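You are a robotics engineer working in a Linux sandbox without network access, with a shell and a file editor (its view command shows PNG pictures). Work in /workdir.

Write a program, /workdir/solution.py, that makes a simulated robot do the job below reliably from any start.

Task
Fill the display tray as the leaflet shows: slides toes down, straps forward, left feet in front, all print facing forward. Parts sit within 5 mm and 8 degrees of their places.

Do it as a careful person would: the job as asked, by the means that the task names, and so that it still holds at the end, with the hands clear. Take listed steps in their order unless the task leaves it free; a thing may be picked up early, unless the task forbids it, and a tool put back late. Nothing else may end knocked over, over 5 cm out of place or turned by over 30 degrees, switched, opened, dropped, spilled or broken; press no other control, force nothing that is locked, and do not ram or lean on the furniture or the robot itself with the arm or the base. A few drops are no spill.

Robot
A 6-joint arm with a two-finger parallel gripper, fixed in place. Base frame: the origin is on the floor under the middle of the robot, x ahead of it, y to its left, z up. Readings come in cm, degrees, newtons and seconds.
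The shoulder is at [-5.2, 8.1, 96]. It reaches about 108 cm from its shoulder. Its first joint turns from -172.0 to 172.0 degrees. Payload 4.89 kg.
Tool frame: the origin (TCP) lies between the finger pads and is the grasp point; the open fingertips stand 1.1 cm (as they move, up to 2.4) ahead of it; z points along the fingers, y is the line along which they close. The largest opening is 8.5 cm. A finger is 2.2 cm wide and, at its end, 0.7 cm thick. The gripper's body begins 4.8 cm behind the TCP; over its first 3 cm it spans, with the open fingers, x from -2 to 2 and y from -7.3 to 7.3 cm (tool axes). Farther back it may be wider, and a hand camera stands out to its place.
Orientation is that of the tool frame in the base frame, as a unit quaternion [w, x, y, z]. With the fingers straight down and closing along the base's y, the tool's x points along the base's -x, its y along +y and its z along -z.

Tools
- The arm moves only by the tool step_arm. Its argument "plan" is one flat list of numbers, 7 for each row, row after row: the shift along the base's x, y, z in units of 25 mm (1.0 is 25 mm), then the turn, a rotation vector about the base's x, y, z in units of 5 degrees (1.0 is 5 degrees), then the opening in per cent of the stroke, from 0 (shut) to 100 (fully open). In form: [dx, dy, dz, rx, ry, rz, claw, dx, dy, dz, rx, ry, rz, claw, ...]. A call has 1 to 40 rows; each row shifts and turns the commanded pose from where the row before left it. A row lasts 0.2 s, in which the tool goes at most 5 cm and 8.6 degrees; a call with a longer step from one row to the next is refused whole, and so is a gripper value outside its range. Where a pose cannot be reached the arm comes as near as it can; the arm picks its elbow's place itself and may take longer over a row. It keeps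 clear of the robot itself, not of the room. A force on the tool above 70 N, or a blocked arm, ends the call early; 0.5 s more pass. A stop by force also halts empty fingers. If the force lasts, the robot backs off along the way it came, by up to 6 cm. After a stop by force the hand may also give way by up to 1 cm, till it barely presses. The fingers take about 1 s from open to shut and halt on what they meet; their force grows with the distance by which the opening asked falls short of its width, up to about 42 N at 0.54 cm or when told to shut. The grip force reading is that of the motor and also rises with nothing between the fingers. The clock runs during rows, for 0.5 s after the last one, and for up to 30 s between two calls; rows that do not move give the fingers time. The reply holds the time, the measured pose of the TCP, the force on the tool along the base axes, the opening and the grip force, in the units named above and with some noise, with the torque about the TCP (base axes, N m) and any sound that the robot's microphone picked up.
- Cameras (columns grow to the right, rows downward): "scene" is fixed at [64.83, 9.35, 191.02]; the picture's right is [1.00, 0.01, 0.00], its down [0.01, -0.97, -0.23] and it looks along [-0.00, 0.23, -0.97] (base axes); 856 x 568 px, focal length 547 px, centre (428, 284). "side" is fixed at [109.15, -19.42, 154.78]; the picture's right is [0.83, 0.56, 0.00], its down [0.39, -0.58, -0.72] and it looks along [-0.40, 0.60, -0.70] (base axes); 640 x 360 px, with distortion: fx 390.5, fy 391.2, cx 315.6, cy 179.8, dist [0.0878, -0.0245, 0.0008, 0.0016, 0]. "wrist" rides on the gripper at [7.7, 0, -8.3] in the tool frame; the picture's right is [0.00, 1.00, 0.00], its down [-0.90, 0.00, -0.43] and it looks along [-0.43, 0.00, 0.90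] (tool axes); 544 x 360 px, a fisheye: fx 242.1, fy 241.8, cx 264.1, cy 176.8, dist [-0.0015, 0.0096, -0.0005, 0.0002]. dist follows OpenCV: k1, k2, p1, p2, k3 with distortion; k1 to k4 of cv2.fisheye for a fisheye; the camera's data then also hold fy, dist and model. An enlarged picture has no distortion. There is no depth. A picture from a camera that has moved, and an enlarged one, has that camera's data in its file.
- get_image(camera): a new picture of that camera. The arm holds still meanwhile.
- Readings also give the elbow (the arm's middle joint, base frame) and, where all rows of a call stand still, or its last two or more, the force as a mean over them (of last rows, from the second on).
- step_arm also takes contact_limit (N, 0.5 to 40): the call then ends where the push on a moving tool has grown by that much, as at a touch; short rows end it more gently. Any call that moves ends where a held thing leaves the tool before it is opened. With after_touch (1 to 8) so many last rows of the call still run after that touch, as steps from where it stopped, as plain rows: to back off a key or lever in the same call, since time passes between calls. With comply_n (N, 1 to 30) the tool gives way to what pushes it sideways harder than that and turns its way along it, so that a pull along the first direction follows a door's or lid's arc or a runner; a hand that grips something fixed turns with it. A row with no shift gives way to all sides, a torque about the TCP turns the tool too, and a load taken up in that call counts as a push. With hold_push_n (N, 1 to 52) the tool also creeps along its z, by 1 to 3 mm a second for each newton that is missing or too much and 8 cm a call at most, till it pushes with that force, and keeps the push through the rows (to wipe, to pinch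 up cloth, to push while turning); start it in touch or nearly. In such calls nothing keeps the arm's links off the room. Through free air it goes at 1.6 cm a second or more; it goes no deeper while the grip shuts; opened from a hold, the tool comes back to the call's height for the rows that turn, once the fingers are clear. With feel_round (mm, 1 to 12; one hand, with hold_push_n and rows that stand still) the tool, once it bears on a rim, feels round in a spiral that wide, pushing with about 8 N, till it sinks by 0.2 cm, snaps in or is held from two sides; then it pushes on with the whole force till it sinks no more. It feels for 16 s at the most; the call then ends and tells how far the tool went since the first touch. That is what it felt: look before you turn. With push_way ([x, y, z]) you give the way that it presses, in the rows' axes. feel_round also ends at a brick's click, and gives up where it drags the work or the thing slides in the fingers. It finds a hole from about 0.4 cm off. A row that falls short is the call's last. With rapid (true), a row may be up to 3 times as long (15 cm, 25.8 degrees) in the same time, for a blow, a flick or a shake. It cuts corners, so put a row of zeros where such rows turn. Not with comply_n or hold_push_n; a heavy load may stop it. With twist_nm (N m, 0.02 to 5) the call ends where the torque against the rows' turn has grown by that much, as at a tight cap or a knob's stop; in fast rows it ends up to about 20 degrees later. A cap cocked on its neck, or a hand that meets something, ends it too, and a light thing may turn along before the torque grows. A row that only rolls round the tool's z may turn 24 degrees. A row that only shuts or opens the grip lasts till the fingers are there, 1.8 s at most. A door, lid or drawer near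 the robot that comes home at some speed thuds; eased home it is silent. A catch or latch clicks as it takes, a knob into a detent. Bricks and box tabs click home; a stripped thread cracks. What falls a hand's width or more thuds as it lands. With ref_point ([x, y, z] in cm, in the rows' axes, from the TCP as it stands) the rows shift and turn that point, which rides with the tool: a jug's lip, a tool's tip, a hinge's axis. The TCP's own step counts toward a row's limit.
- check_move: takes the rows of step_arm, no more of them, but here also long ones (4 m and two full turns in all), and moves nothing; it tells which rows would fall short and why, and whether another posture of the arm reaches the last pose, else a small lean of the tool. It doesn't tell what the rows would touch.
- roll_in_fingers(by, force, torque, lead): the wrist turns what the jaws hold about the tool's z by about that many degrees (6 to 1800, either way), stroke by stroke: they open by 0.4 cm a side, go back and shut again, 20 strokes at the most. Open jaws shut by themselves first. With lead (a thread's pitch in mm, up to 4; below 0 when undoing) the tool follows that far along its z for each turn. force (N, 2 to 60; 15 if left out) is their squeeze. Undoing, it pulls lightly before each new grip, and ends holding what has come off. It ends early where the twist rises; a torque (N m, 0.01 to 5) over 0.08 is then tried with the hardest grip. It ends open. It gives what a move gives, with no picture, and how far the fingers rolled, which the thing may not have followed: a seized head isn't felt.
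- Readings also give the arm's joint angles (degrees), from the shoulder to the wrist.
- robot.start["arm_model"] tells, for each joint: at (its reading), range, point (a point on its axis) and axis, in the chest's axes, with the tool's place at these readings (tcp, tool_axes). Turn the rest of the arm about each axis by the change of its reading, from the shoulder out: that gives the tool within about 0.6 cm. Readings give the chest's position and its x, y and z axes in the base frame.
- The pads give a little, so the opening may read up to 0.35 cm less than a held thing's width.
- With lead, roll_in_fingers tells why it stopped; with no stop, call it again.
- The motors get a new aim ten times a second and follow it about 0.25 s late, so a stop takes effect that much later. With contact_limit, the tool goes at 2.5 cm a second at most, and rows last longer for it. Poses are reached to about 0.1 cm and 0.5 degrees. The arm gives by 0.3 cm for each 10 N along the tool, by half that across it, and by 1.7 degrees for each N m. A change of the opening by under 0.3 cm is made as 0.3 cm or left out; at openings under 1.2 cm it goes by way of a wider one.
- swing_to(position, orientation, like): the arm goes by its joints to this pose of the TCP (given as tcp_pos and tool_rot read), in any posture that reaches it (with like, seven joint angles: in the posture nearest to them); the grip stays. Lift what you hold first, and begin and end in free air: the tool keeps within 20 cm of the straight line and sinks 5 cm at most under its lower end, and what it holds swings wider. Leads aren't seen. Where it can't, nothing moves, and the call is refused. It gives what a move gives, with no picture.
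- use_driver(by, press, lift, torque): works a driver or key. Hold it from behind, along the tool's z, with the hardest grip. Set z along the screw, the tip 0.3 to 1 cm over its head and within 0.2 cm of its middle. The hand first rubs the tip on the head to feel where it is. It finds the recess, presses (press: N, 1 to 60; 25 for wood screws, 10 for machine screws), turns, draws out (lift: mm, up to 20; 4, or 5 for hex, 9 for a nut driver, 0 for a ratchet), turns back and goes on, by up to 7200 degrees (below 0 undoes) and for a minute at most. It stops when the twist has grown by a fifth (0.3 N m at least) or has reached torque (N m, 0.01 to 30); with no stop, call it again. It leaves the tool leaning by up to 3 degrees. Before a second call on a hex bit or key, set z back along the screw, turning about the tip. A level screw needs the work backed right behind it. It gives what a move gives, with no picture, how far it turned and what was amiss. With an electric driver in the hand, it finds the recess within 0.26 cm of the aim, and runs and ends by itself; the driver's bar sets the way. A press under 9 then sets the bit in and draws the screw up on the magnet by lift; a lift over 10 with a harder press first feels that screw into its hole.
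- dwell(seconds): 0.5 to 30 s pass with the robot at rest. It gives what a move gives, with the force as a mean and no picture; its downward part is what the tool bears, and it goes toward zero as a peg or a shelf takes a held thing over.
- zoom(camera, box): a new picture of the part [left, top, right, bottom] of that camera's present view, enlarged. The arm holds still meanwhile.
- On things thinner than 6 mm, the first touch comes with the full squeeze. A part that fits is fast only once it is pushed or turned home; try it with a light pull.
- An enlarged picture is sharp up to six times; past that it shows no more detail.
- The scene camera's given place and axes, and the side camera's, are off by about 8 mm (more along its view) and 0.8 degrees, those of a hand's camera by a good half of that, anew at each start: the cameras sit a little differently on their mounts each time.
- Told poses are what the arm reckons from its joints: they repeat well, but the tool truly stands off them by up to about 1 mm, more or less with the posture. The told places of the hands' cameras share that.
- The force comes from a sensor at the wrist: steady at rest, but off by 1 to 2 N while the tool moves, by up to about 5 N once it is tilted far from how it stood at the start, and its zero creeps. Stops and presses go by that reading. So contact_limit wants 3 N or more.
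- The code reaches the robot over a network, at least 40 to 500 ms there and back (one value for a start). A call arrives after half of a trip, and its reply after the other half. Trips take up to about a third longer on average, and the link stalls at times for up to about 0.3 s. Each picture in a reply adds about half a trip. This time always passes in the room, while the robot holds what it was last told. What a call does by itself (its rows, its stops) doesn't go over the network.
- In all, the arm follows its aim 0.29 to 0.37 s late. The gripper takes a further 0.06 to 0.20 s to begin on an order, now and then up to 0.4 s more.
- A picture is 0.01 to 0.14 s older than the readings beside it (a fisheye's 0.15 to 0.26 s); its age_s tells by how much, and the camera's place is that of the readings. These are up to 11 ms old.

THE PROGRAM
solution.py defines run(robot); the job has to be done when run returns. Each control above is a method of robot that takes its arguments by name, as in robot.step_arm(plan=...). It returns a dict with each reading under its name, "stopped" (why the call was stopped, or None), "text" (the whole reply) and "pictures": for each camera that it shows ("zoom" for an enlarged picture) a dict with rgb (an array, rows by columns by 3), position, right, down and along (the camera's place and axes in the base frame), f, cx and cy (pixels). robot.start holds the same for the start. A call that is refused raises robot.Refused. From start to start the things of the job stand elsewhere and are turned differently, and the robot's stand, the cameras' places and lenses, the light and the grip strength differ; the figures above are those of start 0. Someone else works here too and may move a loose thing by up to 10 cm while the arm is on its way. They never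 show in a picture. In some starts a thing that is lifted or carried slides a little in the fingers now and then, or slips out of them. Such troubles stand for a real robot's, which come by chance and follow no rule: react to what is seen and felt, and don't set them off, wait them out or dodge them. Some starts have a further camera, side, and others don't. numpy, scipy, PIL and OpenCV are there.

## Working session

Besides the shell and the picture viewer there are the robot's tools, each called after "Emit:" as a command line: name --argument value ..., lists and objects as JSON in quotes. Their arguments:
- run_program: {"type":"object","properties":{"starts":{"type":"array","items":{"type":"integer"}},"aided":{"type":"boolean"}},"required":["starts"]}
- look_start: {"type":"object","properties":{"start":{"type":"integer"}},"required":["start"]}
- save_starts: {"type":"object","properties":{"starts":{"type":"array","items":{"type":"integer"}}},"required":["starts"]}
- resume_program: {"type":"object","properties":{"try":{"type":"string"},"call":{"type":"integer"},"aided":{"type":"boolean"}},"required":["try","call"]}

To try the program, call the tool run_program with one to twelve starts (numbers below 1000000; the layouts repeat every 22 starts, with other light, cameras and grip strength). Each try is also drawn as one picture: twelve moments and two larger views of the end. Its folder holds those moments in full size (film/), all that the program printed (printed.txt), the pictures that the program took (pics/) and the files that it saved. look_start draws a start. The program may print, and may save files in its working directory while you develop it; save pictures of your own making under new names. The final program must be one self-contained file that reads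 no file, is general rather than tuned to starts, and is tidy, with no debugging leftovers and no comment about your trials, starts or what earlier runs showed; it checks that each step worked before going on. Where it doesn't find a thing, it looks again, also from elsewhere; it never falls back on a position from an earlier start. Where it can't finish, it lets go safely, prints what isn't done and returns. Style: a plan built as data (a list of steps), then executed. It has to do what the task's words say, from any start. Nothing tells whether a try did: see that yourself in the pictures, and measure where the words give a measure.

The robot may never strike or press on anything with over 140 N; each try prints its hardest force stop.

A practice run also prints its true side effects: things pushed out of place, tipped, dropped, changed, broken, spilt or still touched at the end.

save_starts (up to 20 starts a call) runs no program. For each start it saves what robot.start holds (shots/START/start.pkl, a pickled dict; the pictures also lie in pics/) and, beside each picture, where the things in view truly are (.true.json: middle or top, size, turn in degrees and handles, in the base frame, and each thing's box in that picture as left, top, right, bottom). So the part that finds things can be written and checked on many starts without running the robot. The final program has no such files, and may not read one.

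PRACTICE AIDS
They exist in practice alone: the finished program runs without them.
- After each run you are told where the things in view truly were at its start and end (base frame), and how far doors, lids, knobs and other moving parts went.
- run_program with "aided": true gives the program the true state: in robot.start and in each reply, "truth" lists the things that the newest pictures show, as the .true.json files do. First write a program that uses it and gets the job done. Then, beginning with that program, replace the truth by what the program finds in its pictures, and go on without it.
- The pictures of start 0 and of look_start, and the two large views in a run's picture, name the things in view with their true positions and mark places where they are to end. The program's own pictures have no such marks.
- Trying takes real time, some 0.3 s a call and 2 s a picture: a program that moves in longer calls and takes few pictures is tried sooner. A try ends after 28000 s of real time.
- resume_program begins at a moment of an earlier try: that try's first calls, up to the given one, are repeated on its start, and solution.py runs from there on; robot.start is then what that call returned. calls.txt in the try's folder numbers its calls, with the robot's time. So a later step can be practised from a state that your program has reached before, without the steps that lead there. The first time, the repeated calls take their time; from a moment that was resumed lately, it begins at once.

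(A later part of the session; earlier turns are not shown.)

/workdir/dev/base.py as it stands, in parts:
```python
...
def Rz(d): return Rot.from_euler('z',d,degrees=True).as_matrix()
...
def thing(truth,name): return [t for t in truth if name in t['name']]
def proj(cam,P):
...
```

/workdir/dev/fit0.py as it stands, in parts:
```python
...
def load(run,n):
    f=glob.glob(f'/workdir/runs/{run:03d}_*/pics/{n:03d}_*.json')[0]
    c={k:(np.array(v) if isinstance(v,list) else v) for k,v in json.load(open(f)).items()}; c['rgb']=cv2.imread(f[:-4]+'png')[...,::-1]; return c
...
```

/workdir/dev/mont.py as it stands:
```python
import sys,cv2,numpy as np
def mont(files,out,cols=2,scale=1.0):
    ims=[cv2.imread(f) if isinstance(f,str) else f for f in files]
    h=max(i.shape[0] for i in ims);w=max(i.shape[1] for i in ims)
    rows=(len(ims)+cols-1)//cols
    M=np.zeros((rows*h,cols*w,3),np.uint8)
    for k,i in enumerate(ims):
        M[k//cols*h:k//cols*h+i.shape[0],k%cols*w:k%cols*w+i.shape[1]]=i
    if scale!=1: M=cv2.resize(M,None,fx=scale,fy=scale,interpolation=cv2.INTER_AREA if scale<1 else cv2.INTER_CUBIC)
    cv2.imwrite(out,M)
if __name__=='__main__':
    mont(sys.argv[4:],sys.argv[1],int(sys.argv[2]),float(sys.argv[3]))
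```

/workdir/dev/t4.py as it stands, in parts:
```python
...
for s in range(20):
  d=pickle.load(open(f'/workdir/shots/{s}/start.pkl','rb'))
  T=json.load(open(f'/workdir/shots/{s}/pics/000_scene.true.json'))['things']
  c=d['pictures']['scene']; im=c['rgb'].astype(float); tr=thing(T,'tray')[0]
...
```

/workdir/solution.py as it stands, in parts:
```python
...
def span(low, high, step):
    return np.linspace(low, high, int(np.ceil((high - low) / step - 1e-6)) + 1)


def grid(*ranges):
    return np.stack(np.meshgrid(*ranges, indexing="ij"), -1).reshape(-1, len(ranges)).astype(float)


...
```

Emit:
run_program --starts '[1,2,3,6,7,9,12,16]' --aided true

```text
start 1: the program ran to its end; ended at 111 s after 47 calls; force stops 0; side effects: none; picture: runs/009_start1/film.png
truly, at the start (base frame, cm): display tray middle [55.4, 55.3, 79.6], turned -40.0 degrees; long divider middle [47.4, 47.1, 79.2], turned -42.0 degrees; short divider middle [80.2, 26.5, 79.2], turned 35.0 degrees; short divider middle [82.3, 23.7, 79.2], turned 35.0 degrees; short divider middle [84.3, 20.8, 79.2], turned 35.0 degrees; pink left-foot toddler slide middle [31.5, 58.6, 76.4], turned -42.0 degrees; pink right-foot toddler slide middle [80.7, 39.0, 76.4], turned 141.0 degrees; pink size clip middle [42.2, 41.6, 77.1], turned -49.0 degrees; green left-foot toddler slide middle [61.4, 31.1, 76.4], turned -44.0 degrees; green right-foot toddler slide middle [52.2, 84.3, 76.4], turned -37.0 degrees; green size clip middle [34.9, 49.9, 77.1], turned -49.0 degrees; orange left-foot toddler slide middle [32.7, 84.6, 76.4], turned 123.0 degrees; orange right-foot toddler slide middle [74.2, 44.5, 76.4], turned -43.0 degrees; orange size clip middle [45.8, 37.5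, 77.1], turned -49.0 degrees; purple left-foot toddler slide middle [68.6, 26.2, 76.4], turned 136.0 degrees; purple right-foot toddler slide middle [25.0, 66.2, 76.4], turned -47.0 degrees
truly, at the end (base frame, cm): display tray middle [55.4, 55.3, 79.6], turned -40.0 degrees; long divider middle [47.4, 47.1, 79.2], turned -42.0 degrees; short divider middle [80.2, 26.5, 79.2], turned 35.0 degrees; short divider middle [82.3, 23.7, 79.2], turned 35.0 degrees; short divider middle [84.3, 20.8, 79.2], turned 35.0 degrees; pink left-foot toddler slide middle [31.5, 58.6, 76.4], turned -42.0 degrees; pink right-foot toddler slide middle [80.7, 39.0, 76.4], turned 141.0 degrees; pink size clip middle [42.2, 41.6, 77.1], turned -49.0 degrees; green left-foot toddler slide middle [61.4, 31.1, 76.4], turned -44.0 degrees; green right-foot toddler slide middle [52.2, 84.3, 76.4], turned -37.0 degrees; green size clip middle [34.9, 49.9, 77.1], turned -49.0 degrees; orange left-foot toddler slide middle [32.7, 84.6, 76.4], turned 123.0 degrees; orange right-foot toddler slide middle [74.2, 44.5, 76.4], turned -43.0 degrees; orange size clip middle [45.8, 37.5, 77.1], turned -49.0 degrees; purple left-foot toddler slide middle [68.6, 26.2, 76.4], turned 136.0 degrees; purple right-foot toddler slide middle [25.0, 66.2, 76.4], turned -47.0 degrees
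24 [((544, 544, 3), 226), ((544, 544, 3), 226), ((568, 856, 3), 630)]

start 2: the program ran to its end; ended at 109 s after 47 calls; force stops 0; side effects: none; picture: runs/009_start2/film.png
truly, at the start (base frame, cm): display tray middle [46.4, 65.9, 79.6], turned -41.0 degrees; long divider middle [37.2, 57.6, 79.2], turned -46.0 degrees; short divider middle [76.1, 38.2, 79.2], turned 52.0 degrees; short divider middle [78.9, 36.0, 79.2], turned 52.0 degrees; short divider middle [81.7, 33.9, 79.2], turned 52.0 degrees; pink left-foot toddler slide middle [22.2, 71.9, 76.4], turned -50.0 degrees; pink right-foot toddler slide middle [74.3, 49.3, 76.4], turned 127.0 degrees; pink size clip middle [31.6, 53.2, 77.1], turned -50.0 degrees; green left-foot toddler slide middle [51.4, 44.0, 76.4], turned -45.0 degrees; green right-foot toddler slide middle [32.2, 88.7, 76.4], turned -68.0 degrees; green size clip middle [24.6, 61.6, 77.1], turned -50.0 degrees; orange left-foot toddler slide middle [19.0, 96.3, 76.4], turned 113.0 degrees; orange right-foot toddler slide middle [64.5, 56.7, 76.4], turned -42.0 degrees; orange size clip middle [35.2, 49.0, 77.1], turned -50.0 degrees; purple left-foot toddler slide middle [60.9, 36.8, 76.4], turned 128.0 degrees; purple right-foot toddler slide middle [16.3, 78.3, 76.4], turned -45.0 degrees
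truly, at the end (base frame, cm): display tray middle [46.4, 65.9, 79.6], turned -41.0 degrees; long divider middle [37.2, 57.6, 79.2], turned -46.0 degrees; short divider middle [76.1, 38.2, 79.2], turned 52.0 degrees; short divider middle [78.9, 36.0, 79.2], turned 52.0 degrees; short divider middle [81.7, 33.9, 79.2], turned 52.0 degrees; pink left-foot toddler slide middle [22.2, 71.9, 76.4], turned -50.0 degrees; pink right-foot toddler slide middle [74.3, 49.3, 76.4], turned 127.0 degrees; pink size clip middle [31.6, 53.2, 77.1], turned -50.0 degrees; green left-foot toddler slide middle [51.4, 44.0, 76.4], turned -45.0 degrees; green right-foot toddler slide middle [32.2, 88.7, 76.4], turned -68.0 degrees; green size clip middle [24.6, 61.6, 77.1], turned -50.0 degrees; orange left-foot toddler slide middle [19.0, 96.3, 76.4], turned 113.0 degrees; orange right-foot toddler slide middle [64.5, 56.7, 76.4], turned -42.0 degrees; orange size clip middle [35.2, 49.0, 77.1], turned -50.0 degrees; purple left-foot toddler slide middle [60.9, 36.8, 76.4], turned 128.0 degrees; purple right-foot toddler slide middle [16.3, 78.3, 76.4], turned -45.0 degrees
24 [((544, 544, 3), 226), ((544, 544, 3), 226), ((568, 856, 3), 691)]

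start 3: the program ran to its end; ended at 103 s after 47 calls; force stops 0; side effects: none; picture: runs/009_start3/film.png
truly, at the start (base frame, cm): display tray middle [54.1, 61.0, 79.6], turned -47.0 degrees; long divider middle [45.0, 48.5, 79.2], turned -49.0 degrees; short divider middle [74.8, 23.1, 79.2], turned 26.0 degrees; short divider middle [76.4, 19.9, 79.2], turned 26.0 degrees; short divider middle [77.9, 16.8, 79.2], turned 26.0 degrees; pink left-foot toddler slide middle [30.9, 66.0, 76.4], turned -46.0 degrees; pink right-foot toddler slide middle [81.0, 38.6, 76.4], turned 127.0 degrees; pink size clip middle [38.4, 45.3, 77.1], turned -48.0 degrees; green left-foot toddler slide middle [59.3, 36.4, 76.4], turned -49.0 degrees; green right-foot toddler slide middle [44.1, 89.2, 76.4], turned -42.0 degrees; green size clip middle [31.1, 53.5, 77.1], turned -48.0 degrees; orange left-foot toddler slide middle [23.6, 86.8, 76.4], turned 160.0 degrees; orange right-foot toddler slide middle [72.6, 48.6, 76.4], turned -54.0 degrees; orange size clip middle [42.1, 41.1, 77.1], turned -48.0 degrees; purple left-foot toddler slide middle [65.1, 26.7, 76.4], turned 124.0 degrees; purple right-foot toddler slide middle [27.8, 75.3, 76.4], turned -39.0 degrees
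truly, at the end (base frame, cm): display tray middle [54.1, 61.0, 79.6], turned -47.0 degrees; long divider middle [45.0, 48.5, 79.2], turned -49.0 degrees; short divider middle [74.8, 23.1, 79.2], turned 26.0 degrees; short divider middle [76.4, 19.9, 79.2], turned 26.0 degrees; short divider middle [77.9, 16.8, 79.2], turned 26.0 degrees; pink left-foot toddler slide middle [30.9, 66.0, 76.4], turned -46.0 degrees; pink right-foot toddler slide middle [81.0, 38.6, 76.4], turned 127.0 degrees; pink size clip middle [38.4, 45.3, 77.1], turned -48.0 degrees; green left-foot toddler slide middle [59.3, 36.4, 76.4], turned -49.0 degrees; green right-foot toddler slide middle [44.1, 89.2, 76.4], turned -42.0 degrees; green size clip middle [31.1, 53.5, 77.1], turned -48.0 degrees; orange left-foot toddler slide middle [23.6, 86.8, 76.4], turned 160.0 degrees; orange right-foot toddler slide middle [72.6, 48.6, 76.4], turned -54.0 degrees; orange size clip middle [42.1, 41.1, 77.1], turned -48.0 degrees; purple left-foot toddler slide middle [65.1, 26.7, 76.4], turned 124.0 degrees; purple right-foot toddler slide middle [27.8, 75.3, 76.4], turned -39.0 degrees
24 [((544, 544, 3), 226), ((544, 544, 3), 226), ((568, 856, 3), 780)]

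start 6: the program ran to its end; ended at 110 s after 47 calls; force stops 0; side effects: none; picture: runs/009_start6/film.png
truly, at the start (base frame, cm): display tray middle [57.3, 70.8, 79.6], turned -51.0 degrees; long divider middle [46.6, 60.2, 79.2], turned -49.0 degrees; short divider middle [75.1, 33.6, 79.2], turned 24.0 degrees; short divider middle [76.5, 30.4, 79.2], turned 24.0 degrees; short divider middle [77.9, 27.2, 79.2], turned 24.0 degrees; pink left-foot toddler slide middle [34.2, 74.6, 76.4], turned -45.0 degrees; pink right-foot toddler slide middle [82.7, 49.9, 76.4], turned 130.0 degrees; pink size clip middle [43.0, 53.6, 77.1], turned -45.0 degrees; green left-foot toddler slide middle [61.5, 45.9, 76.4], turned -49.0 degrees; green right-foot toddler slide middle [42.5, 93.8, 76.4], turned -62.0 degrees; green size clip middle [35.3, 61.4, 77.1], turned -45.0 degrees; orange left-foot toddler slide middle [20.9, 90.1, 76.4], turned 118.0 degrees; orange right-foot toddler slide middle [75.5, 57.4, 76.4], turned -26.0 degrees; orange size clip middle [46.9, 49.7, 77.1], turned -45.0 degrees; purple left-foot toddler slide middle [66.3, 38.7, 76.4], turned 137.0 degrees; purple right-foot toddler slide middle [27.3, 80.9, 76.4], turned -45.0 degrees
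truly, at the end (base frame, cm): display tray middle [57.3, 70.8, 79.6], turned -51.0 degrees; long divider middle [46.6, 60.2, 79.2], turned -49.0 degrees; short divider middle [75.1, 33.6, 79.2], turned 24.0 degrees; short divider middle [76.5, 30.4, 79.2], turned 24.0 degrees; short divider middle [77.9, 27.2, 79.2], turned 24.0 degrees; pink left-foot toddler slide middle [34.2, 74.6, 76.4], turned -45.0 degrees; pink right-foot toddler slide middle [82.7, 49.9, 76.4], turned 130.0 degrees; pink size clip middle [43.0, 53.6, 77.1], turned -45.0 degrees; green left-foot toddler slide middle [61.5, 45.9, 76.4], turned -49.0 degrees; green right-foot toddler slide middle [42.5, 93.8, 76.4], turned -62.0 degrees; green size clip middle [35.3, 61.4, 77.1], turned -45.0 degrees; orange left-foot toddler slide middle [20.9, 90.1, 76.4], turned 118.0 degrees; orange right-foot toddler slide middle [75.5, 57.4, 76.4], turned -26.0 degrees; orange size clip middle [46.9, 49.7, 77.1], turned -45.0 degrees; purple left-foot toddler slide middle [66.3, 38.7, 76.4], turned 137.0 degrees; purple right-foot toddler slide middle [27.3, 80.9, 76.4], turned -45.0 degrees
24 [((544, 544, 3), 226), ((544, 544, 3), 226), ((568, 856, 3), 686)]

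start 7: the program ran to its end; ended at 102 s after 47 calls; force stops 0; side effects: none; picture: runs/009_start7/film.png
truly, at the start (base frame, cm): display tray middle [64.5, 63.9, 79.6], turned -48.0 degrees; long divider middle [55.8, 55.0, 79.2], turned -56.0 degrees; short divider middle [83.1, 27.5, 79.2], turned 44.0 degrees; short divider middle [85.5, 25.0, 79.2], turned 44.0 degrees; short divider middle [88.0, 22.5, 79.2], turned 44.0 degrees; pink left-foot toddler slide middle [38.2, 65.7, 76.4], turned -44.0 degrees; pink right-foot toddler slide middle [90.7, 41.9, 76.4], turned 116.0 degrees; pink size clip middle [48.9, 50.0, 77.1], turned -48.0 degrees; green left-foot toddler slide middle [67.7, 40.0, 76.4], turned -47.0 degrees; green right-foot toddler slide middle [54.1, 90.6, 76.4], turned -22.0 degrees; green size clip middle [41.6, 58.2, 77.1], turned -48.0 degrees; orange left-foot toddler slide middle [37.9, 93.0, 76.4], turned 159.0 degrees; orange right-foot toddler slide middle [81.4, 50.9, 76.4], turned -47.0 degrees; orange size clip middle [52.6, 45.9, 77.1], turned -48.0 degrees; purple left-foot toddler slide middle [74.6, 30.2, 76.4], turned 144.0 degrees; purple right-foot toddler slide middle [35.7, 75.8, 76.4], turned -44.0 degrees
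truly, at the end (base frame, cm): display tray middle [64.5, 63.9, 79.6], turned -48.0 degrees; long divider middle [55.8, 55.0, 79.2], turned -56.0 degrees; short divider middle [83.1, 27.5, 79.2], turned 44.0 degrees; short divider middle [85.5, 25.0, 79.2], turned 44.0 degrees; short divider middle [88.0, 22.5, 79.2], turned 44.0 degrees; pink left-foot toddler slide middle [38.2, 65.7, 76.4], turned -44.0 degrees; pink right-foot toddler slide middle [90.7, 41.9, 76.4], turned 116.0 degrees; pink size clip middle [48.9, 50.0, 77.1], turned -48.0 degrees; green left-foot toddler slide middle [67.7, 40.0, 76.4], turned -47.0 degrees; green right-foot toddler slide middle [54.1, 90.6, 76.4], turned -22.0 degrees; green size clip middle [41.6, 58.2, 77.1], turned -48.0 degrees; orange left-foot toddler slide middle [37.9, 93.0, 76.4], turned 159.0 degrees; orange right-foot toddler slide middle [81.4, 50.9, 76.4], turned -47.0 degrees; orange size clip middle [52.6, 45.9, 77.1], turned -48.0 degrees; purple left-foot toddler slide middle [74.6, 30.2, 76.4], turned 144.0 degrees; purple right-foot toddler slide middle [35.7, 75.8, 76.4], turned -44.0 degrees
24 [((544, 544, 3), 226), ((544, 544, 3), 226), ((568, 856, 3), 771)]

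start 9: the program ran to its end; ended at 120 s after 47 calls; force stops 0; side effects: none; picture: runs/009_start9/film.png
truly, at the start (base frame, cm): display tray middle [57.5, 55.3, 79.6], turned -40.0 degrees; long divider middle [46.5, 46.9, 79.2], turned -38.0 degrees; short divider middle [76.3, 18.9, 79.2], turned 17.0 degrees; short divider middle [77.4, 15.6, 79.2], turned 17.0 degrees; short divider middle [78.4, 12.2, 79.2], turned 17.0 degrees; pink left-foot toddler slide middle [33.0, 60.5, 76.4], turned -51.0 degrees; pink right-foot toddler slide middle [81.4, 36.9, 76.4], turned 126.0 degrees; pink size clip middle [41.7, 41.4, 77.1], turned -45.0 degrees; green left-foot toddler slide middle [61.7, 31.6, 76.4], turned -48.0 degrees; green right-foot toddler slide middle [52.3, 84.0, 76.4], turned -28.0 degrees; green size clip middle [33.9, 49.2, 77.1], turned -45.0 degrees; orange left-foot toddler slide middle [28.0, 85.6, 76.4], turned 148.0 degrees; orange right-foot toddler slide middle [74.3, 45.2, 76.4], turned -43.0 degrees; orange size clip middle [45.6, 37.5, 77.1], turned -45.0 degrees; purple left-foot toddler slide middle [67.9, 25.5, 76.4], turned 139.0 degrees; purple right-foot toddler slide middle [32.4, 72.6, 76.4], turned -41.0 degrees
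truly, at the end (base frame, cm): display tray middle [57.5, 55.3, 79.6], turned -40.0 degrees; long divider middle [46.5, 46.9, 79.2], turned -38.0 degrees; short divider middle [76.3, 18.9, 79.2], turned 17.0 degrees; short divider middle [77.4, 15.6, 79.2], turned 17.0 degrees; short divider middle [78.4, 12.2, 79.2], turned 17.0 degrees; pink left-foot toddler slide middle [33.0, 60.5, 76.4], turned -51.0 degrees; pink right-foot toddler slide middle [81.4, 36.9, 76.4], turned 126.0 degrees; pink size clip middle [41.7, 41.4, 77.1], turned -45.0 degrees; green left-foot toddler slide middle [61.7, 31.6, 76.4], turned -48.0 degrees; green right-foot toddler slide middle [52.3, 84.0, 76.4], turned -28.0 degrees; green size clip middle [33.9, 49.2, 77.1], turned -45.0 degrees; orange left-foot toddler slide middle [28.0, 85.6, 76.4], turned 148.0 degrees; orange right-foot toddler slide middle [74.3, 45.2, 76.4], turned -43.0 degrees; orange size clip middle [45.6, 37.5, 77.1], turned -45.0 degrees; purple left-foot toddler slide middle [67.9, 25.5, 76.4], turned 139.0 degrees; purple right-foot toddler slide middle [32.4, 72.6, 76.4], turned -41.0 degrees
24 [((544, 544, 3), 226), ((544, 544, 3), 226), ((568, 856, 3), 659)]

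start 12: the program ran to its end; ended at 117 s after 47 calls; force stops 0; side effects: none; picture: runs/009_start12/film.png
truly, at the start (base frame, cm): display tray middle [44.4, 64.8, 79.6], turned -44.0 degrees; long divider middle [37.5, 56.9, 79.2], turned -43.0 degrees; short divider middle [69.0, 34.1, 79.2], turned 43.0 degrees; short divider middle [71.4, 31.5, 79.2], turned 43.0 degrees; short divider middle [73.8, 28.9, 79.2], turned 43.0 degrees; pink left-foot toddler slide middle [22.2, 71.0, 76.4], turned -42.0 degrees; pink right-foot toddler slide middle [72.9, 47.9, 76.4], turned 135.0 degrees; pink size clip middle [31.6, 52.6, 77.1], turned -47.0 degrees; green left-foot toddler slide middle [50.0, 43.1, 76.4], turned -44.0 degrees; green right-foot toddler slide middle [28.6, 90.2, 76.4], turned -40.0 degrees; green size clip middle [24.1, 60.6, 77.1], turned -47.0 degrees; orange left-foot toddler slide middle [17.2, 95.5, 76.4], turned 119.0 degrees; orange right-foot toddler slide middle [63.8, 55.9, 76.4], turned -53.0 degrees; orange size clip middle [35.3, 48.5, 77.1], turned -47.0 degrees; purple left-foot toddler slide middle [56.6, 36.0, 76.4], turned 130.0 degrees; purple right-foot toddler slide middle [16.1, 76.7, 76.4], turned -42.0 degrees
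truly, at the end (base frame, cm): display tray middle [44.4, 64.8, 79.6], turned -44.0 degrees; long divider middle [37.5, 56.9, 79.2], turned -43.0 degrees; short divider middle [69.0, 34.1, 79.2], turned 43.0 degrees; short divider middle [71.4, 31.5, 79.2], turned 43.0 degrees; short divider middle [73.8, 28.9, 79.2], turned 43.0 degrees; pink left-foot toddler slide middle [22.2, 71.0, 76.4], turned -42.0 degrees; pink right-foot toddler slide middle [72.9, 47.9, 76.4], turned 135.0 degrees; pink size clip middle [31.6, 52.6, 77.1], turned -47.0 degrees; green left-foot toddler slide middle [50.0, 43.1, 76.4], turned -44.0 degrees; green right-foot toddler slide middle [28.6, 90.2, 76.4], turned -40.0 degrees; green size clip middle [24.1, 60.6, 77.1], turned -47.0 degrees; orange left-foot toddler slide middle [17.2, 95.5, 76.4], turned 119.0 degrees; orange right-foot toddler slide middle [63.8, 55.9, 76.4], turned -53.0 degrees; orange size clip middle [35.3, 48.5, 77.1], turned -47.0 degrees; purple left-foot toddler slide middle [56.6, 36.0, 76.4], turned 130.0 degrees; purple right-foot toddler slide middle [16.1, 76.7, 76.4], turned -42.0 degrees
24 [((544, 544, 3), 226), ((544, 544, 3), 226), ((568, 856, 3), 602)]

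start 16: the program ran to its end; ended at 104 s after 47 calls; force stops 0; side effects: none; picture: runs/009_start16/film.png
truly, at the start (base frame, cm): display tray middle [54.8, 52.8, 79.6], turned -48.0 degrees; long divider middle [43.5, 44.3, 79.2], turned -49.0 degrees; short divider middle [72.1, 16.4, 79.2], turned 45.0 degrees; short divider middle [74.5, 13.9, 79.2], turned 45.0 degrees; short divider middle [77.0, 11.4, 79.2], turned 45.0 degrees; pink left-foot toddler slide middle [28.2, 55.9, 76.4], turned -44.0 degrees; pink right-foot toddler slide middle [80.2, 32.2, 76.4], turned 117.0 degrees; pink size clip middle [38.6, 38.5, 77.1], turned -46.0 degrees; green left-foot toddler slide middle [56.8, 26.1, 76.4], turned -45.0 degrees; green right-foot toddler slide middle [47.0, 84.2, 76.4], turned -14.0 degrees; green size clip middle [31.0, 46.5, 77.1], turned -46.0 degrees; orange left-foot toddler slide middle [16.2, 74.3, 76.4], turned 132.0 degrees; orange right-foot toddler slide middle [73.5, 43.4, 76.4], turned -39.0 degrees; orange size clip middle [42.4, 34.5, 77.1], turned -46.0 degrees; purple left-foot toddler slide middle [65.1, 19.6, 76.4], turned 135.0 degrees; purple right-foot toddler slide middle [23.8, 64.0, 76.4], turned -37.0 degrees
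truly, at the end (base frame, cm): display tray middle [54.8, 52.8, 79.6], turned -48.0 degrees; long divider middle [43.5, 44.3, 79.2], turned -49.0 degrees; short divider middle [72.1, 16.4, 79.2], turned 45.0 degrees; short divider middle [74.5, 13.9, 79.2], turned 45.0 degrees; short divider middle [77.0, 11.4, 79.2], turned 45.0 degrees; pink left-foot toddler slide middle [28.2, 55.9, 76.4], turned -44.0 degrees; pink right-foot toddler slide middle [80.2, 32.2, 76.4], turned 117.0 degrees; pink size clip middle [38.6, 38.5, 77.1], turned -46.0 degrees; green left-foot toddler slide middle [56.8, 26.1, 76.4], turned -45.0 degrees; green right-foot toddler slide middle [47.0, 84.2, 76.4], turned -14.0 degrees; green size clip middle [31.0, 46.5, 77.1], turned -46.0 degrees; orange left-foot toddler slide middle [16.2, 74.3, 76.4], turned 132.0 degrees; orange right-foot toddler slide middle [73.5, 43.4, 76.4], turned -39.0 degrees; orange size clip middle [42.4, 34.5, 77.1], turned -46.0 degrees; purple left-foot toddler slide middle [65.1, 19.6, 76.4], turned 135.0 degrees; purple right-foot toddler slide middle [23.8, 64.0, 76.4], turned -37.0 degrees
24 [((544, 544, 3), 226), ((544, 544, 3), 226), ((568, 856, 3), 588)]
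```

```bash
cd /workdir; ls runs; df -h /workdir | tail -1
```

```text
002_start0
003_start5
004_start5
005_start5
006_start5
007_start5
008_start5
009_start1
009_start12
009_start16
009_start2
009_start3
009_start6
009_start7
009_start9
/dev/vda        252G  1.9G   80G   3% /
```

```bash
cd /workdir; cat > dev/ds.py <<'EOF'
import sys,pickle,glob,cv2,numpy as np
sys.path.insert(0,'/workdir/dev'); sys.path.insert(0,'/workdir')
from mont import mont
np.set_printoptions(suppress=True,linewidth=200,precision=3)
STARTS=[1,2,3,6,7,9,12,16]
def data(s): return pickle.load(open(f'/workdir/runs/009_start{s}/data.pkl','rb'))
def bgr(p): return np.ascontiguousarray(p['rgb'][::-1,::-1,::-1])
EOF
python3 -c "
from dev.ds import *
ims=[]
for s in [1,3,7,9]:
    D=data(s); ims+=[bgr(d['pic']) for d in D if d['tag'] in('short','long')]
mont(ims,'v/a.png',6,.55)
ims=[]
for s in [2,6,12,16]:
    D=data(s); ims+=[bgr(d['pic']) for d in D if d['tag'] in('left','right','rail','header')]
mont(ims,'v/b.png',6,.55)
"
```

```text
(no output)
```

View /workdir/v/a.png

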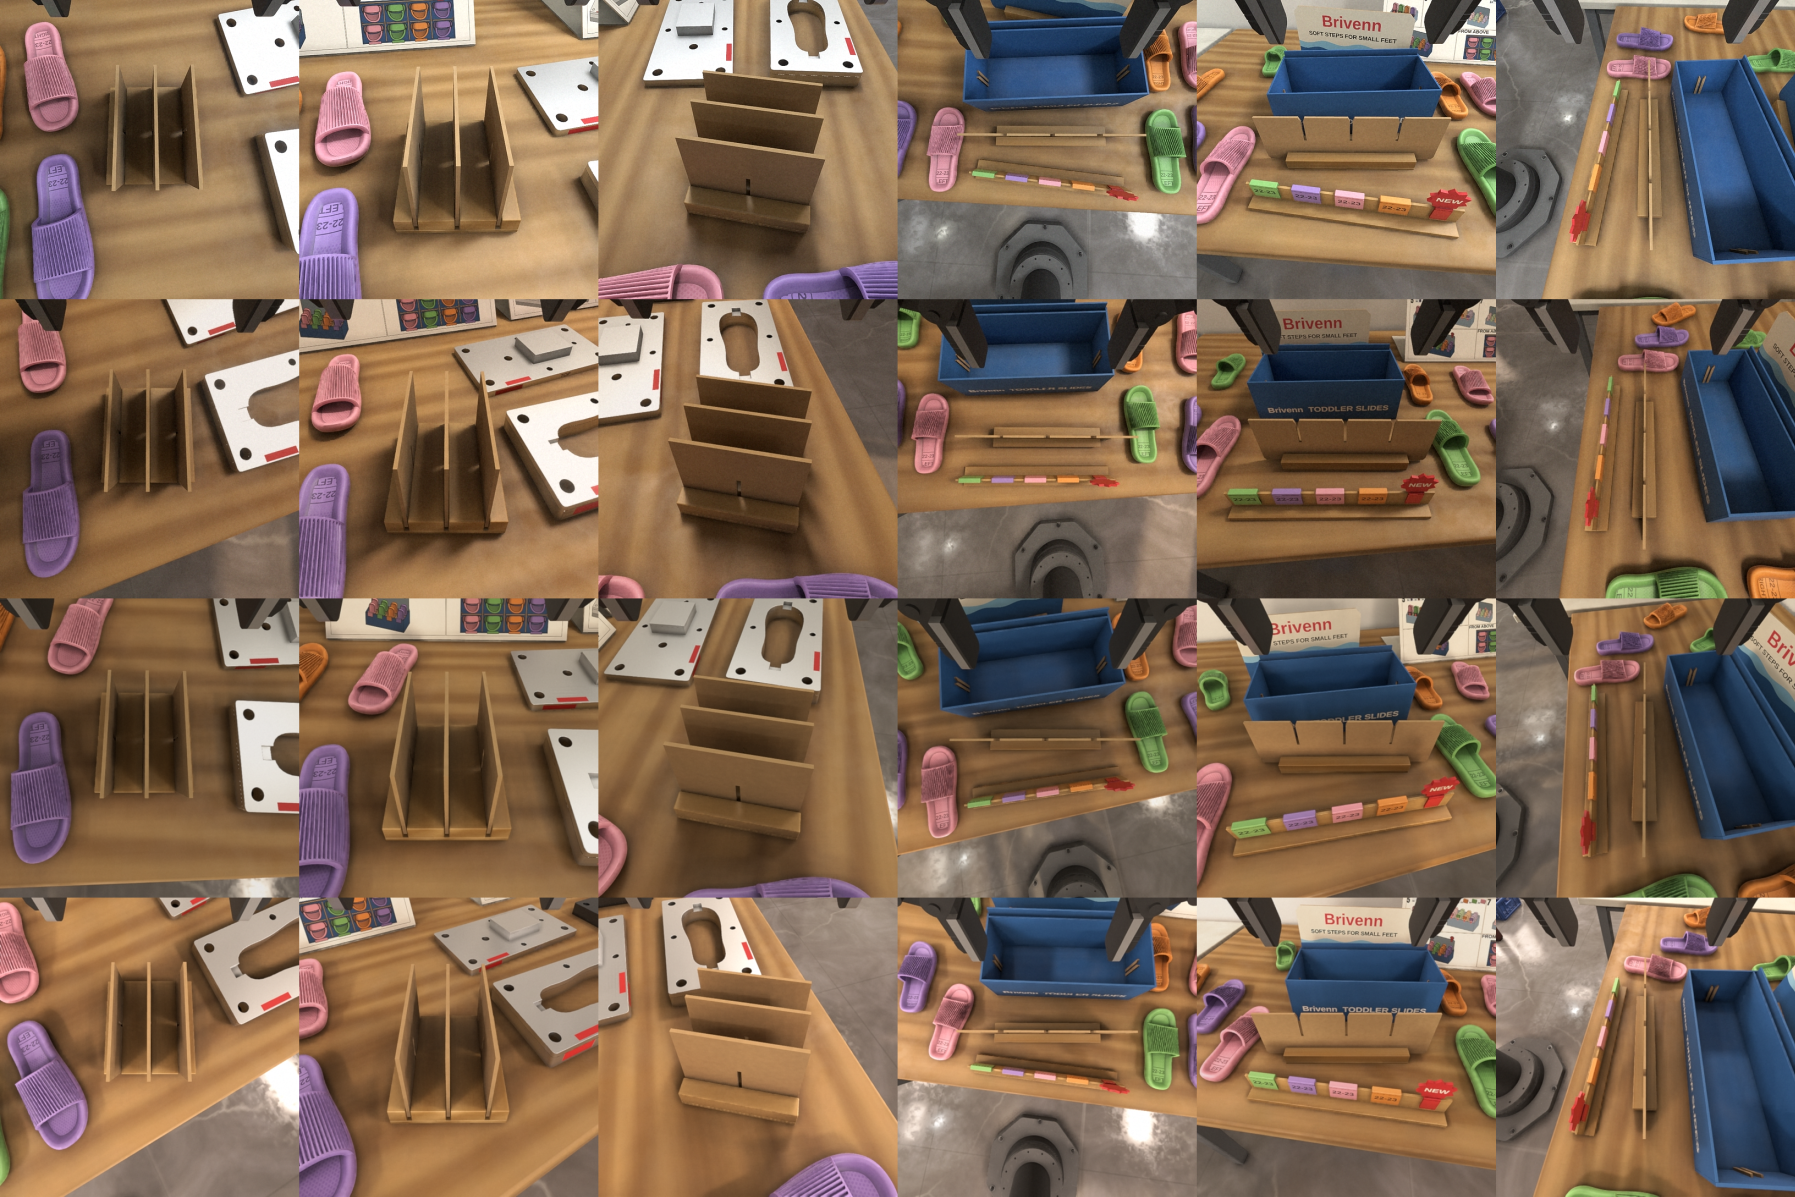

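View /workdir/v/b.png

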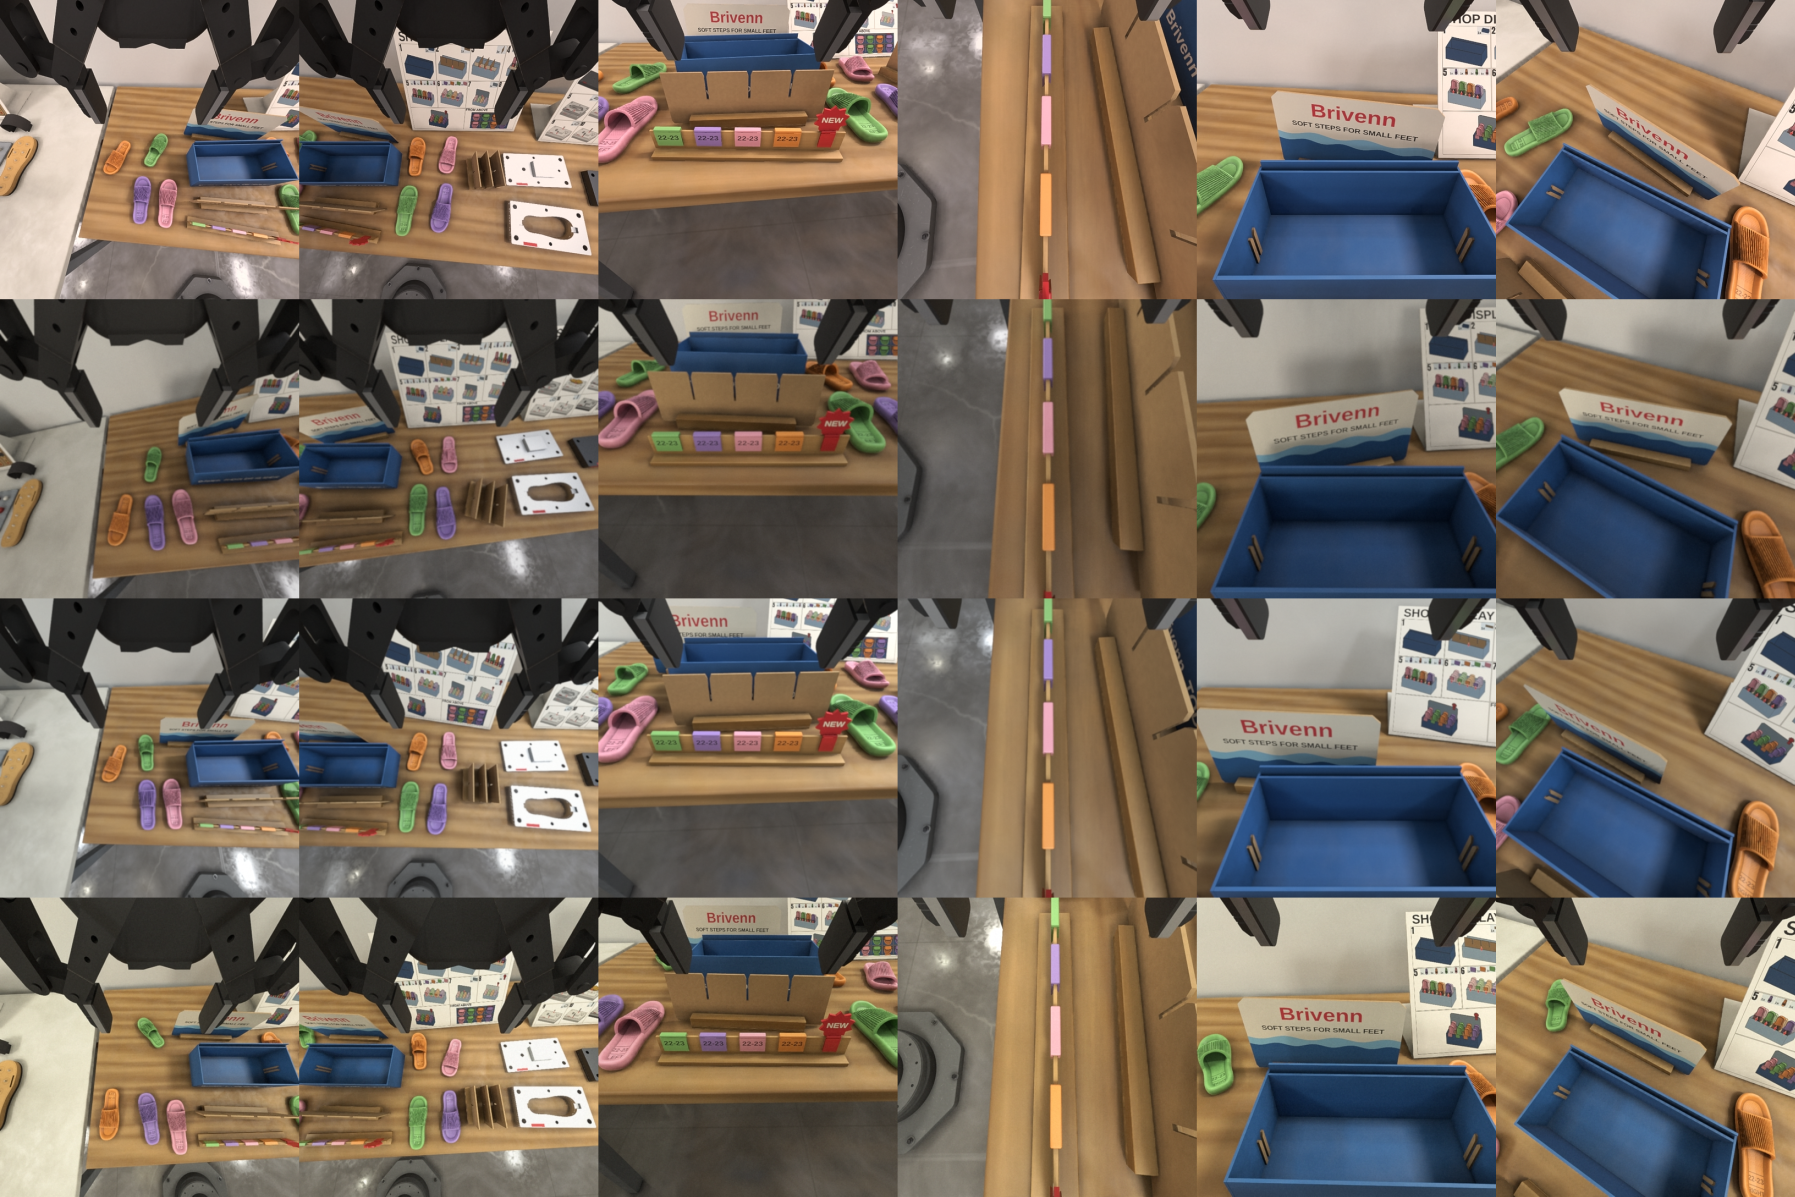

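```bash
cd /workdir; cat > dev/col.py <<'EOF'
from ds import *
from solution import *
import base as B
for s in STARTS:
    D=data(s); T=D[0]['truth']; T0=pickle.load(open(f'/workdir/shots/{s}/start.pkl','rb'))
    import json; T=json.load(open(f'/workdir/shots/{s}/pics/000_scene.true.json'))['things']
    def chroma(p):
        l=np.log(cv2.GaussianBlur(p['rgb'].astype(np.float32),(0,0),1)+4); return np.dstack([l[...,0]-l[...,1],l[...,2]-l[...,1]]),l.mean(2)
    woods=[]
    for d in D:
        c,l=chroma(d['pic']); m=(c[...,0]>.1)&(c[...,0]<.5)&(c[...,1]<-.25)&(c[...,1]>-.9); woods.append(np.median(c[m],0))
    woods=np.array(woods); w=np.median(woods,0); print(s,'wood',w,'sd',woods.std(0),'scene',woods[7])
    out=[]
    for d in D:
        if d['tag'] in('purple left','orange right','pink right','green right'):
            t=B.thing(T,d['tag'])[0]; R=B.Rz(t['yaw']); P=grid(span(-1.5,1.5,.2),span(-6,6,.2),[-.5])@R.T+t['centre']
            c,l=chroma(d['pic']); uv=B.proj(d['pic'],P).astype(int); v=c[uv[:,1],uv[:,0]]-w; out.append(f"{d['tag'][:3]} {np.percentile(v[:,0],[5,50,95]).round(2)} {np.percentile(v[:,1],[5,50,95]).round(2)}")
    print('   ',' | '.join(out))
    # scatter
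    H=np.zeros((400,400))
    for d in D:
        if d['tag']=='scene': continue
        c,l=chroma(d['pic']); c=(c-w)[l>np.log(28)]; H+=np.histogram2d(-c[:,1],c[:,0],400,[[-2,1],[-1.6,1.4]])[0]
    im=cv2.applyColorMap(np.clip(np.log(H+1)*28,0,255).astype(np.uint8),cv2.COLORMAP_JET)
    for k in np.arange(-1.5,1.6,.5):
        cv2.line(im,(int((k+1.6)/3*400),0),(int((k+1.6)/3*400),399),(255,255,255),1 if k else 2); cv2.line(im,(0,int((2-k)/3*400)),(399,int((2-k)/3*400)),(255,255,255),1 if k else 2)
    globals().setdefault('ims',[]).append(im)
mont(ims,'/workdir/v/a.png',4,1)
EOF
cd dev; python3 col.py
```

```text
1 wood [ 0.236 -0.367] sd [0.009 0.02 ] scene [ 0.241 -0.37 ]
    pur [-0.11 -0.06  0.  ] [0.67 0.75 0.89] | ora [0.05 0.19 0.38] [-0.54 -0.23  0.01] | pin [-0.06  0.1   0.26] [0.44 0.46 0.49] | gre [-0.67 -0.59 -0.54] [-0.31 -0.17 -0.09]
2 wood [ 0.29  -0.366] sd [0.013 0.017] scene [ 0.236 -0.359]
    pur [-0.1  -0.06  0.01] [0.63 0.74 0.85] | ora [0.03 0.19 0.37] [-0.49 -0.25  0.  ] | pin [-0.08  0.09  0.25] [0.41 0.44 0.48] | gre [-0.63 -0.57 -0.52] [-0.25 -0.15 -0.07]
3 wood [ 0.311 -0.451] sd [0.013 0.021] scene [ 0.272 -0.416]
    pur [-0.11 -0.05  0.02] [0.66 0.78 0.87] | ora [0.08 0.21 0.38] [-0.55 -0.28  0.  ] | pin [-0.01  0.13  0.27] [0.45 0.47 0.49] | gre [-0.65 -0.58 -0.54] [-0.34 -0.16 -0.1 ]
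6 wood [ 0.25  -0.364] sd [0.007 0.02 ] scene [ 0.249 -0.38 ]
    pur [-0.1  -0.05 -0.02] [0.71 0.77 0.83] | ora [0.16 0.23 0.33] [-0.46 -0.27 -0.11] | pin [0.08 0.14 0.22] [0.45 0.46 0.48] | gre [-0.65 -0.59 -0.56] [-0.28 -0.17 -0.09]
7 wood [ 0.311 -0.448] sd [0.009 0.016] scene [ 0.293 -0.445]
    pur [-0.09 -0.06 -0.01] [0.73 0.78 0.84] | ora [0.17 0.24 0.34] [-0.48 -0.29 -0.11] | pin [0.08 0.14 0.24] [0.46 0.47 0.49] | gre [-0.65 -0.6  -0.55] [-0.29 -0.18 -0.11]
9 wood [ 0.318 -0.443] sd [0.012 0.012] scene [ 0.279 -0.449]
    pur [-0.07 -0.04 -0.  ] [0.73 0.78 0.84] | ora [0.19 0.25 0.34] [-0.45 -0.28 -0.19] | pin [0.06 0.15 0.23] [0.46 0.47 0.48] | gre [-0.63 -0.57 -0.53] [-0.26 -0.15 -0.08]
12 wood [ 0.22 -0.35] sd [0.01  0.016] scene [ 0.246 -0.365]
    pur [-0.11 -0.06 -0.02] [0.67 0.76 0.85] | ora [0.1  0.21 0.32] [-0.42 -0.26 -0.01] | pin [0.01 0.12 0.22] [0.44 0.46 0.49] | gre [-0.65 -0.58 -0.54] [-0.25 -0.15 -0.07]
16 wood [ 0.243 -0.431] sd [0.008 0.017] scene [ 0.254 -0.409]
    pur [-0.1  -0.06  0.  ] [0.66 0.75 0.86] | ora [0.09 0.2  0.36] [-0.53 -0.25 -0.01] | pin [-0.03  0.11  0.24] [0.44 0.46 0.48] | gre [-0.64 -0.57 -0.52] [-0.3  -0.16 -0.09]
```

View /workdir/v/a.png

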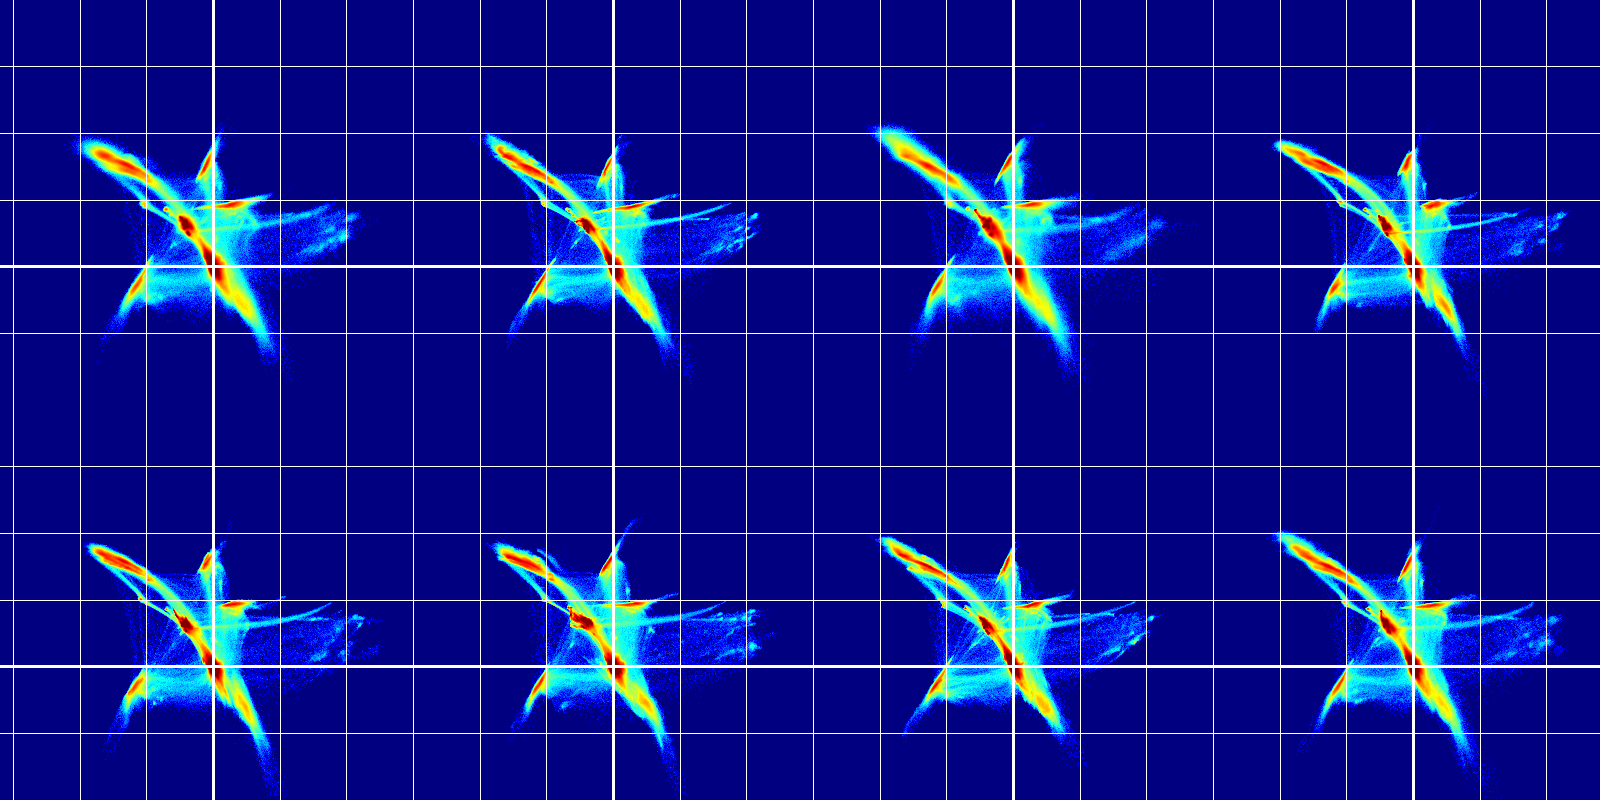

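```bash
cd /workdir/dev; cat > col2.py <<'EOF'
from ds import *
ims=[]
for s in STARTS:
    D=data(s)
    def sm(p): return cv2.GaussianBlur(p['rgb'].astype(np.float32),(0,0),1)
    allp=np.vstack([sm(d['pic']).reshape(-1,3)[::7] for d in D[5:7]]); l=np.log(allp+4); c=l[:,[0,2]]-l[:,[1]]
    m=(c[:,0]>.1)&(c[:,0]<.5)&(c[:,1]<-.25)&(c[:,1]>-.9); w=np.median(c[m],0); print(s,w,np.median(allp[m],0))
    H=np.zeros((400,400))
    for d in D:
        if d['tag']=='scene': continue
        r=np.sqrt(sm(d['pic'])*np.exp([.27-w[0],0,-.4-w[1]])); c=np.dstack([r[...,0]-r[...,1],r[...,2]-r[...,1]]).reshape(-1,2)
        H+=np.histogram2d(-c[:,1],c[:,0],400,[[-5,5],[-4,6]])[0]
    im=cv2.applyColorMap(np.clip(np.log(H+1)*28,0,255).astype(np.uint8),cv2.COLORMAP_JET)
    for k in range(-5,7):
        cv2.line(im,(int((k+4)*40),0),(int((k+4)*40),399),(255,255,255),1 if k else 2); cv2.line(im,(0,int((5-k)*40)),(399,int((5-k)*40)),(255,255,255),1 if k else 2)
    ims.append(im)
mont(ims,'/workdir/v/a.png',4,1)
EOF
python3 col2.py
```

```text
1 [ 0.227 -0.364] [160.111 125.634  84.059]
2 [ 0.282 -0.365] [162.627 120.935  82.183]
3 [ 0.304 -0.441] [146.675 106.932  66.364]
6 [ 0.249 -0.365] [117.107  89.065  59.589]
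7 [ 0.306 -0.445] [131.665  95.265  59.888]
9 [ 0.313 -0.442] [165.184 118.535  74.594]
12 [ 0.214 -0.347] [151.361 119.815  81.843]
16 [ 0.232 -0.418] [162.562 127.479  81.482]
```

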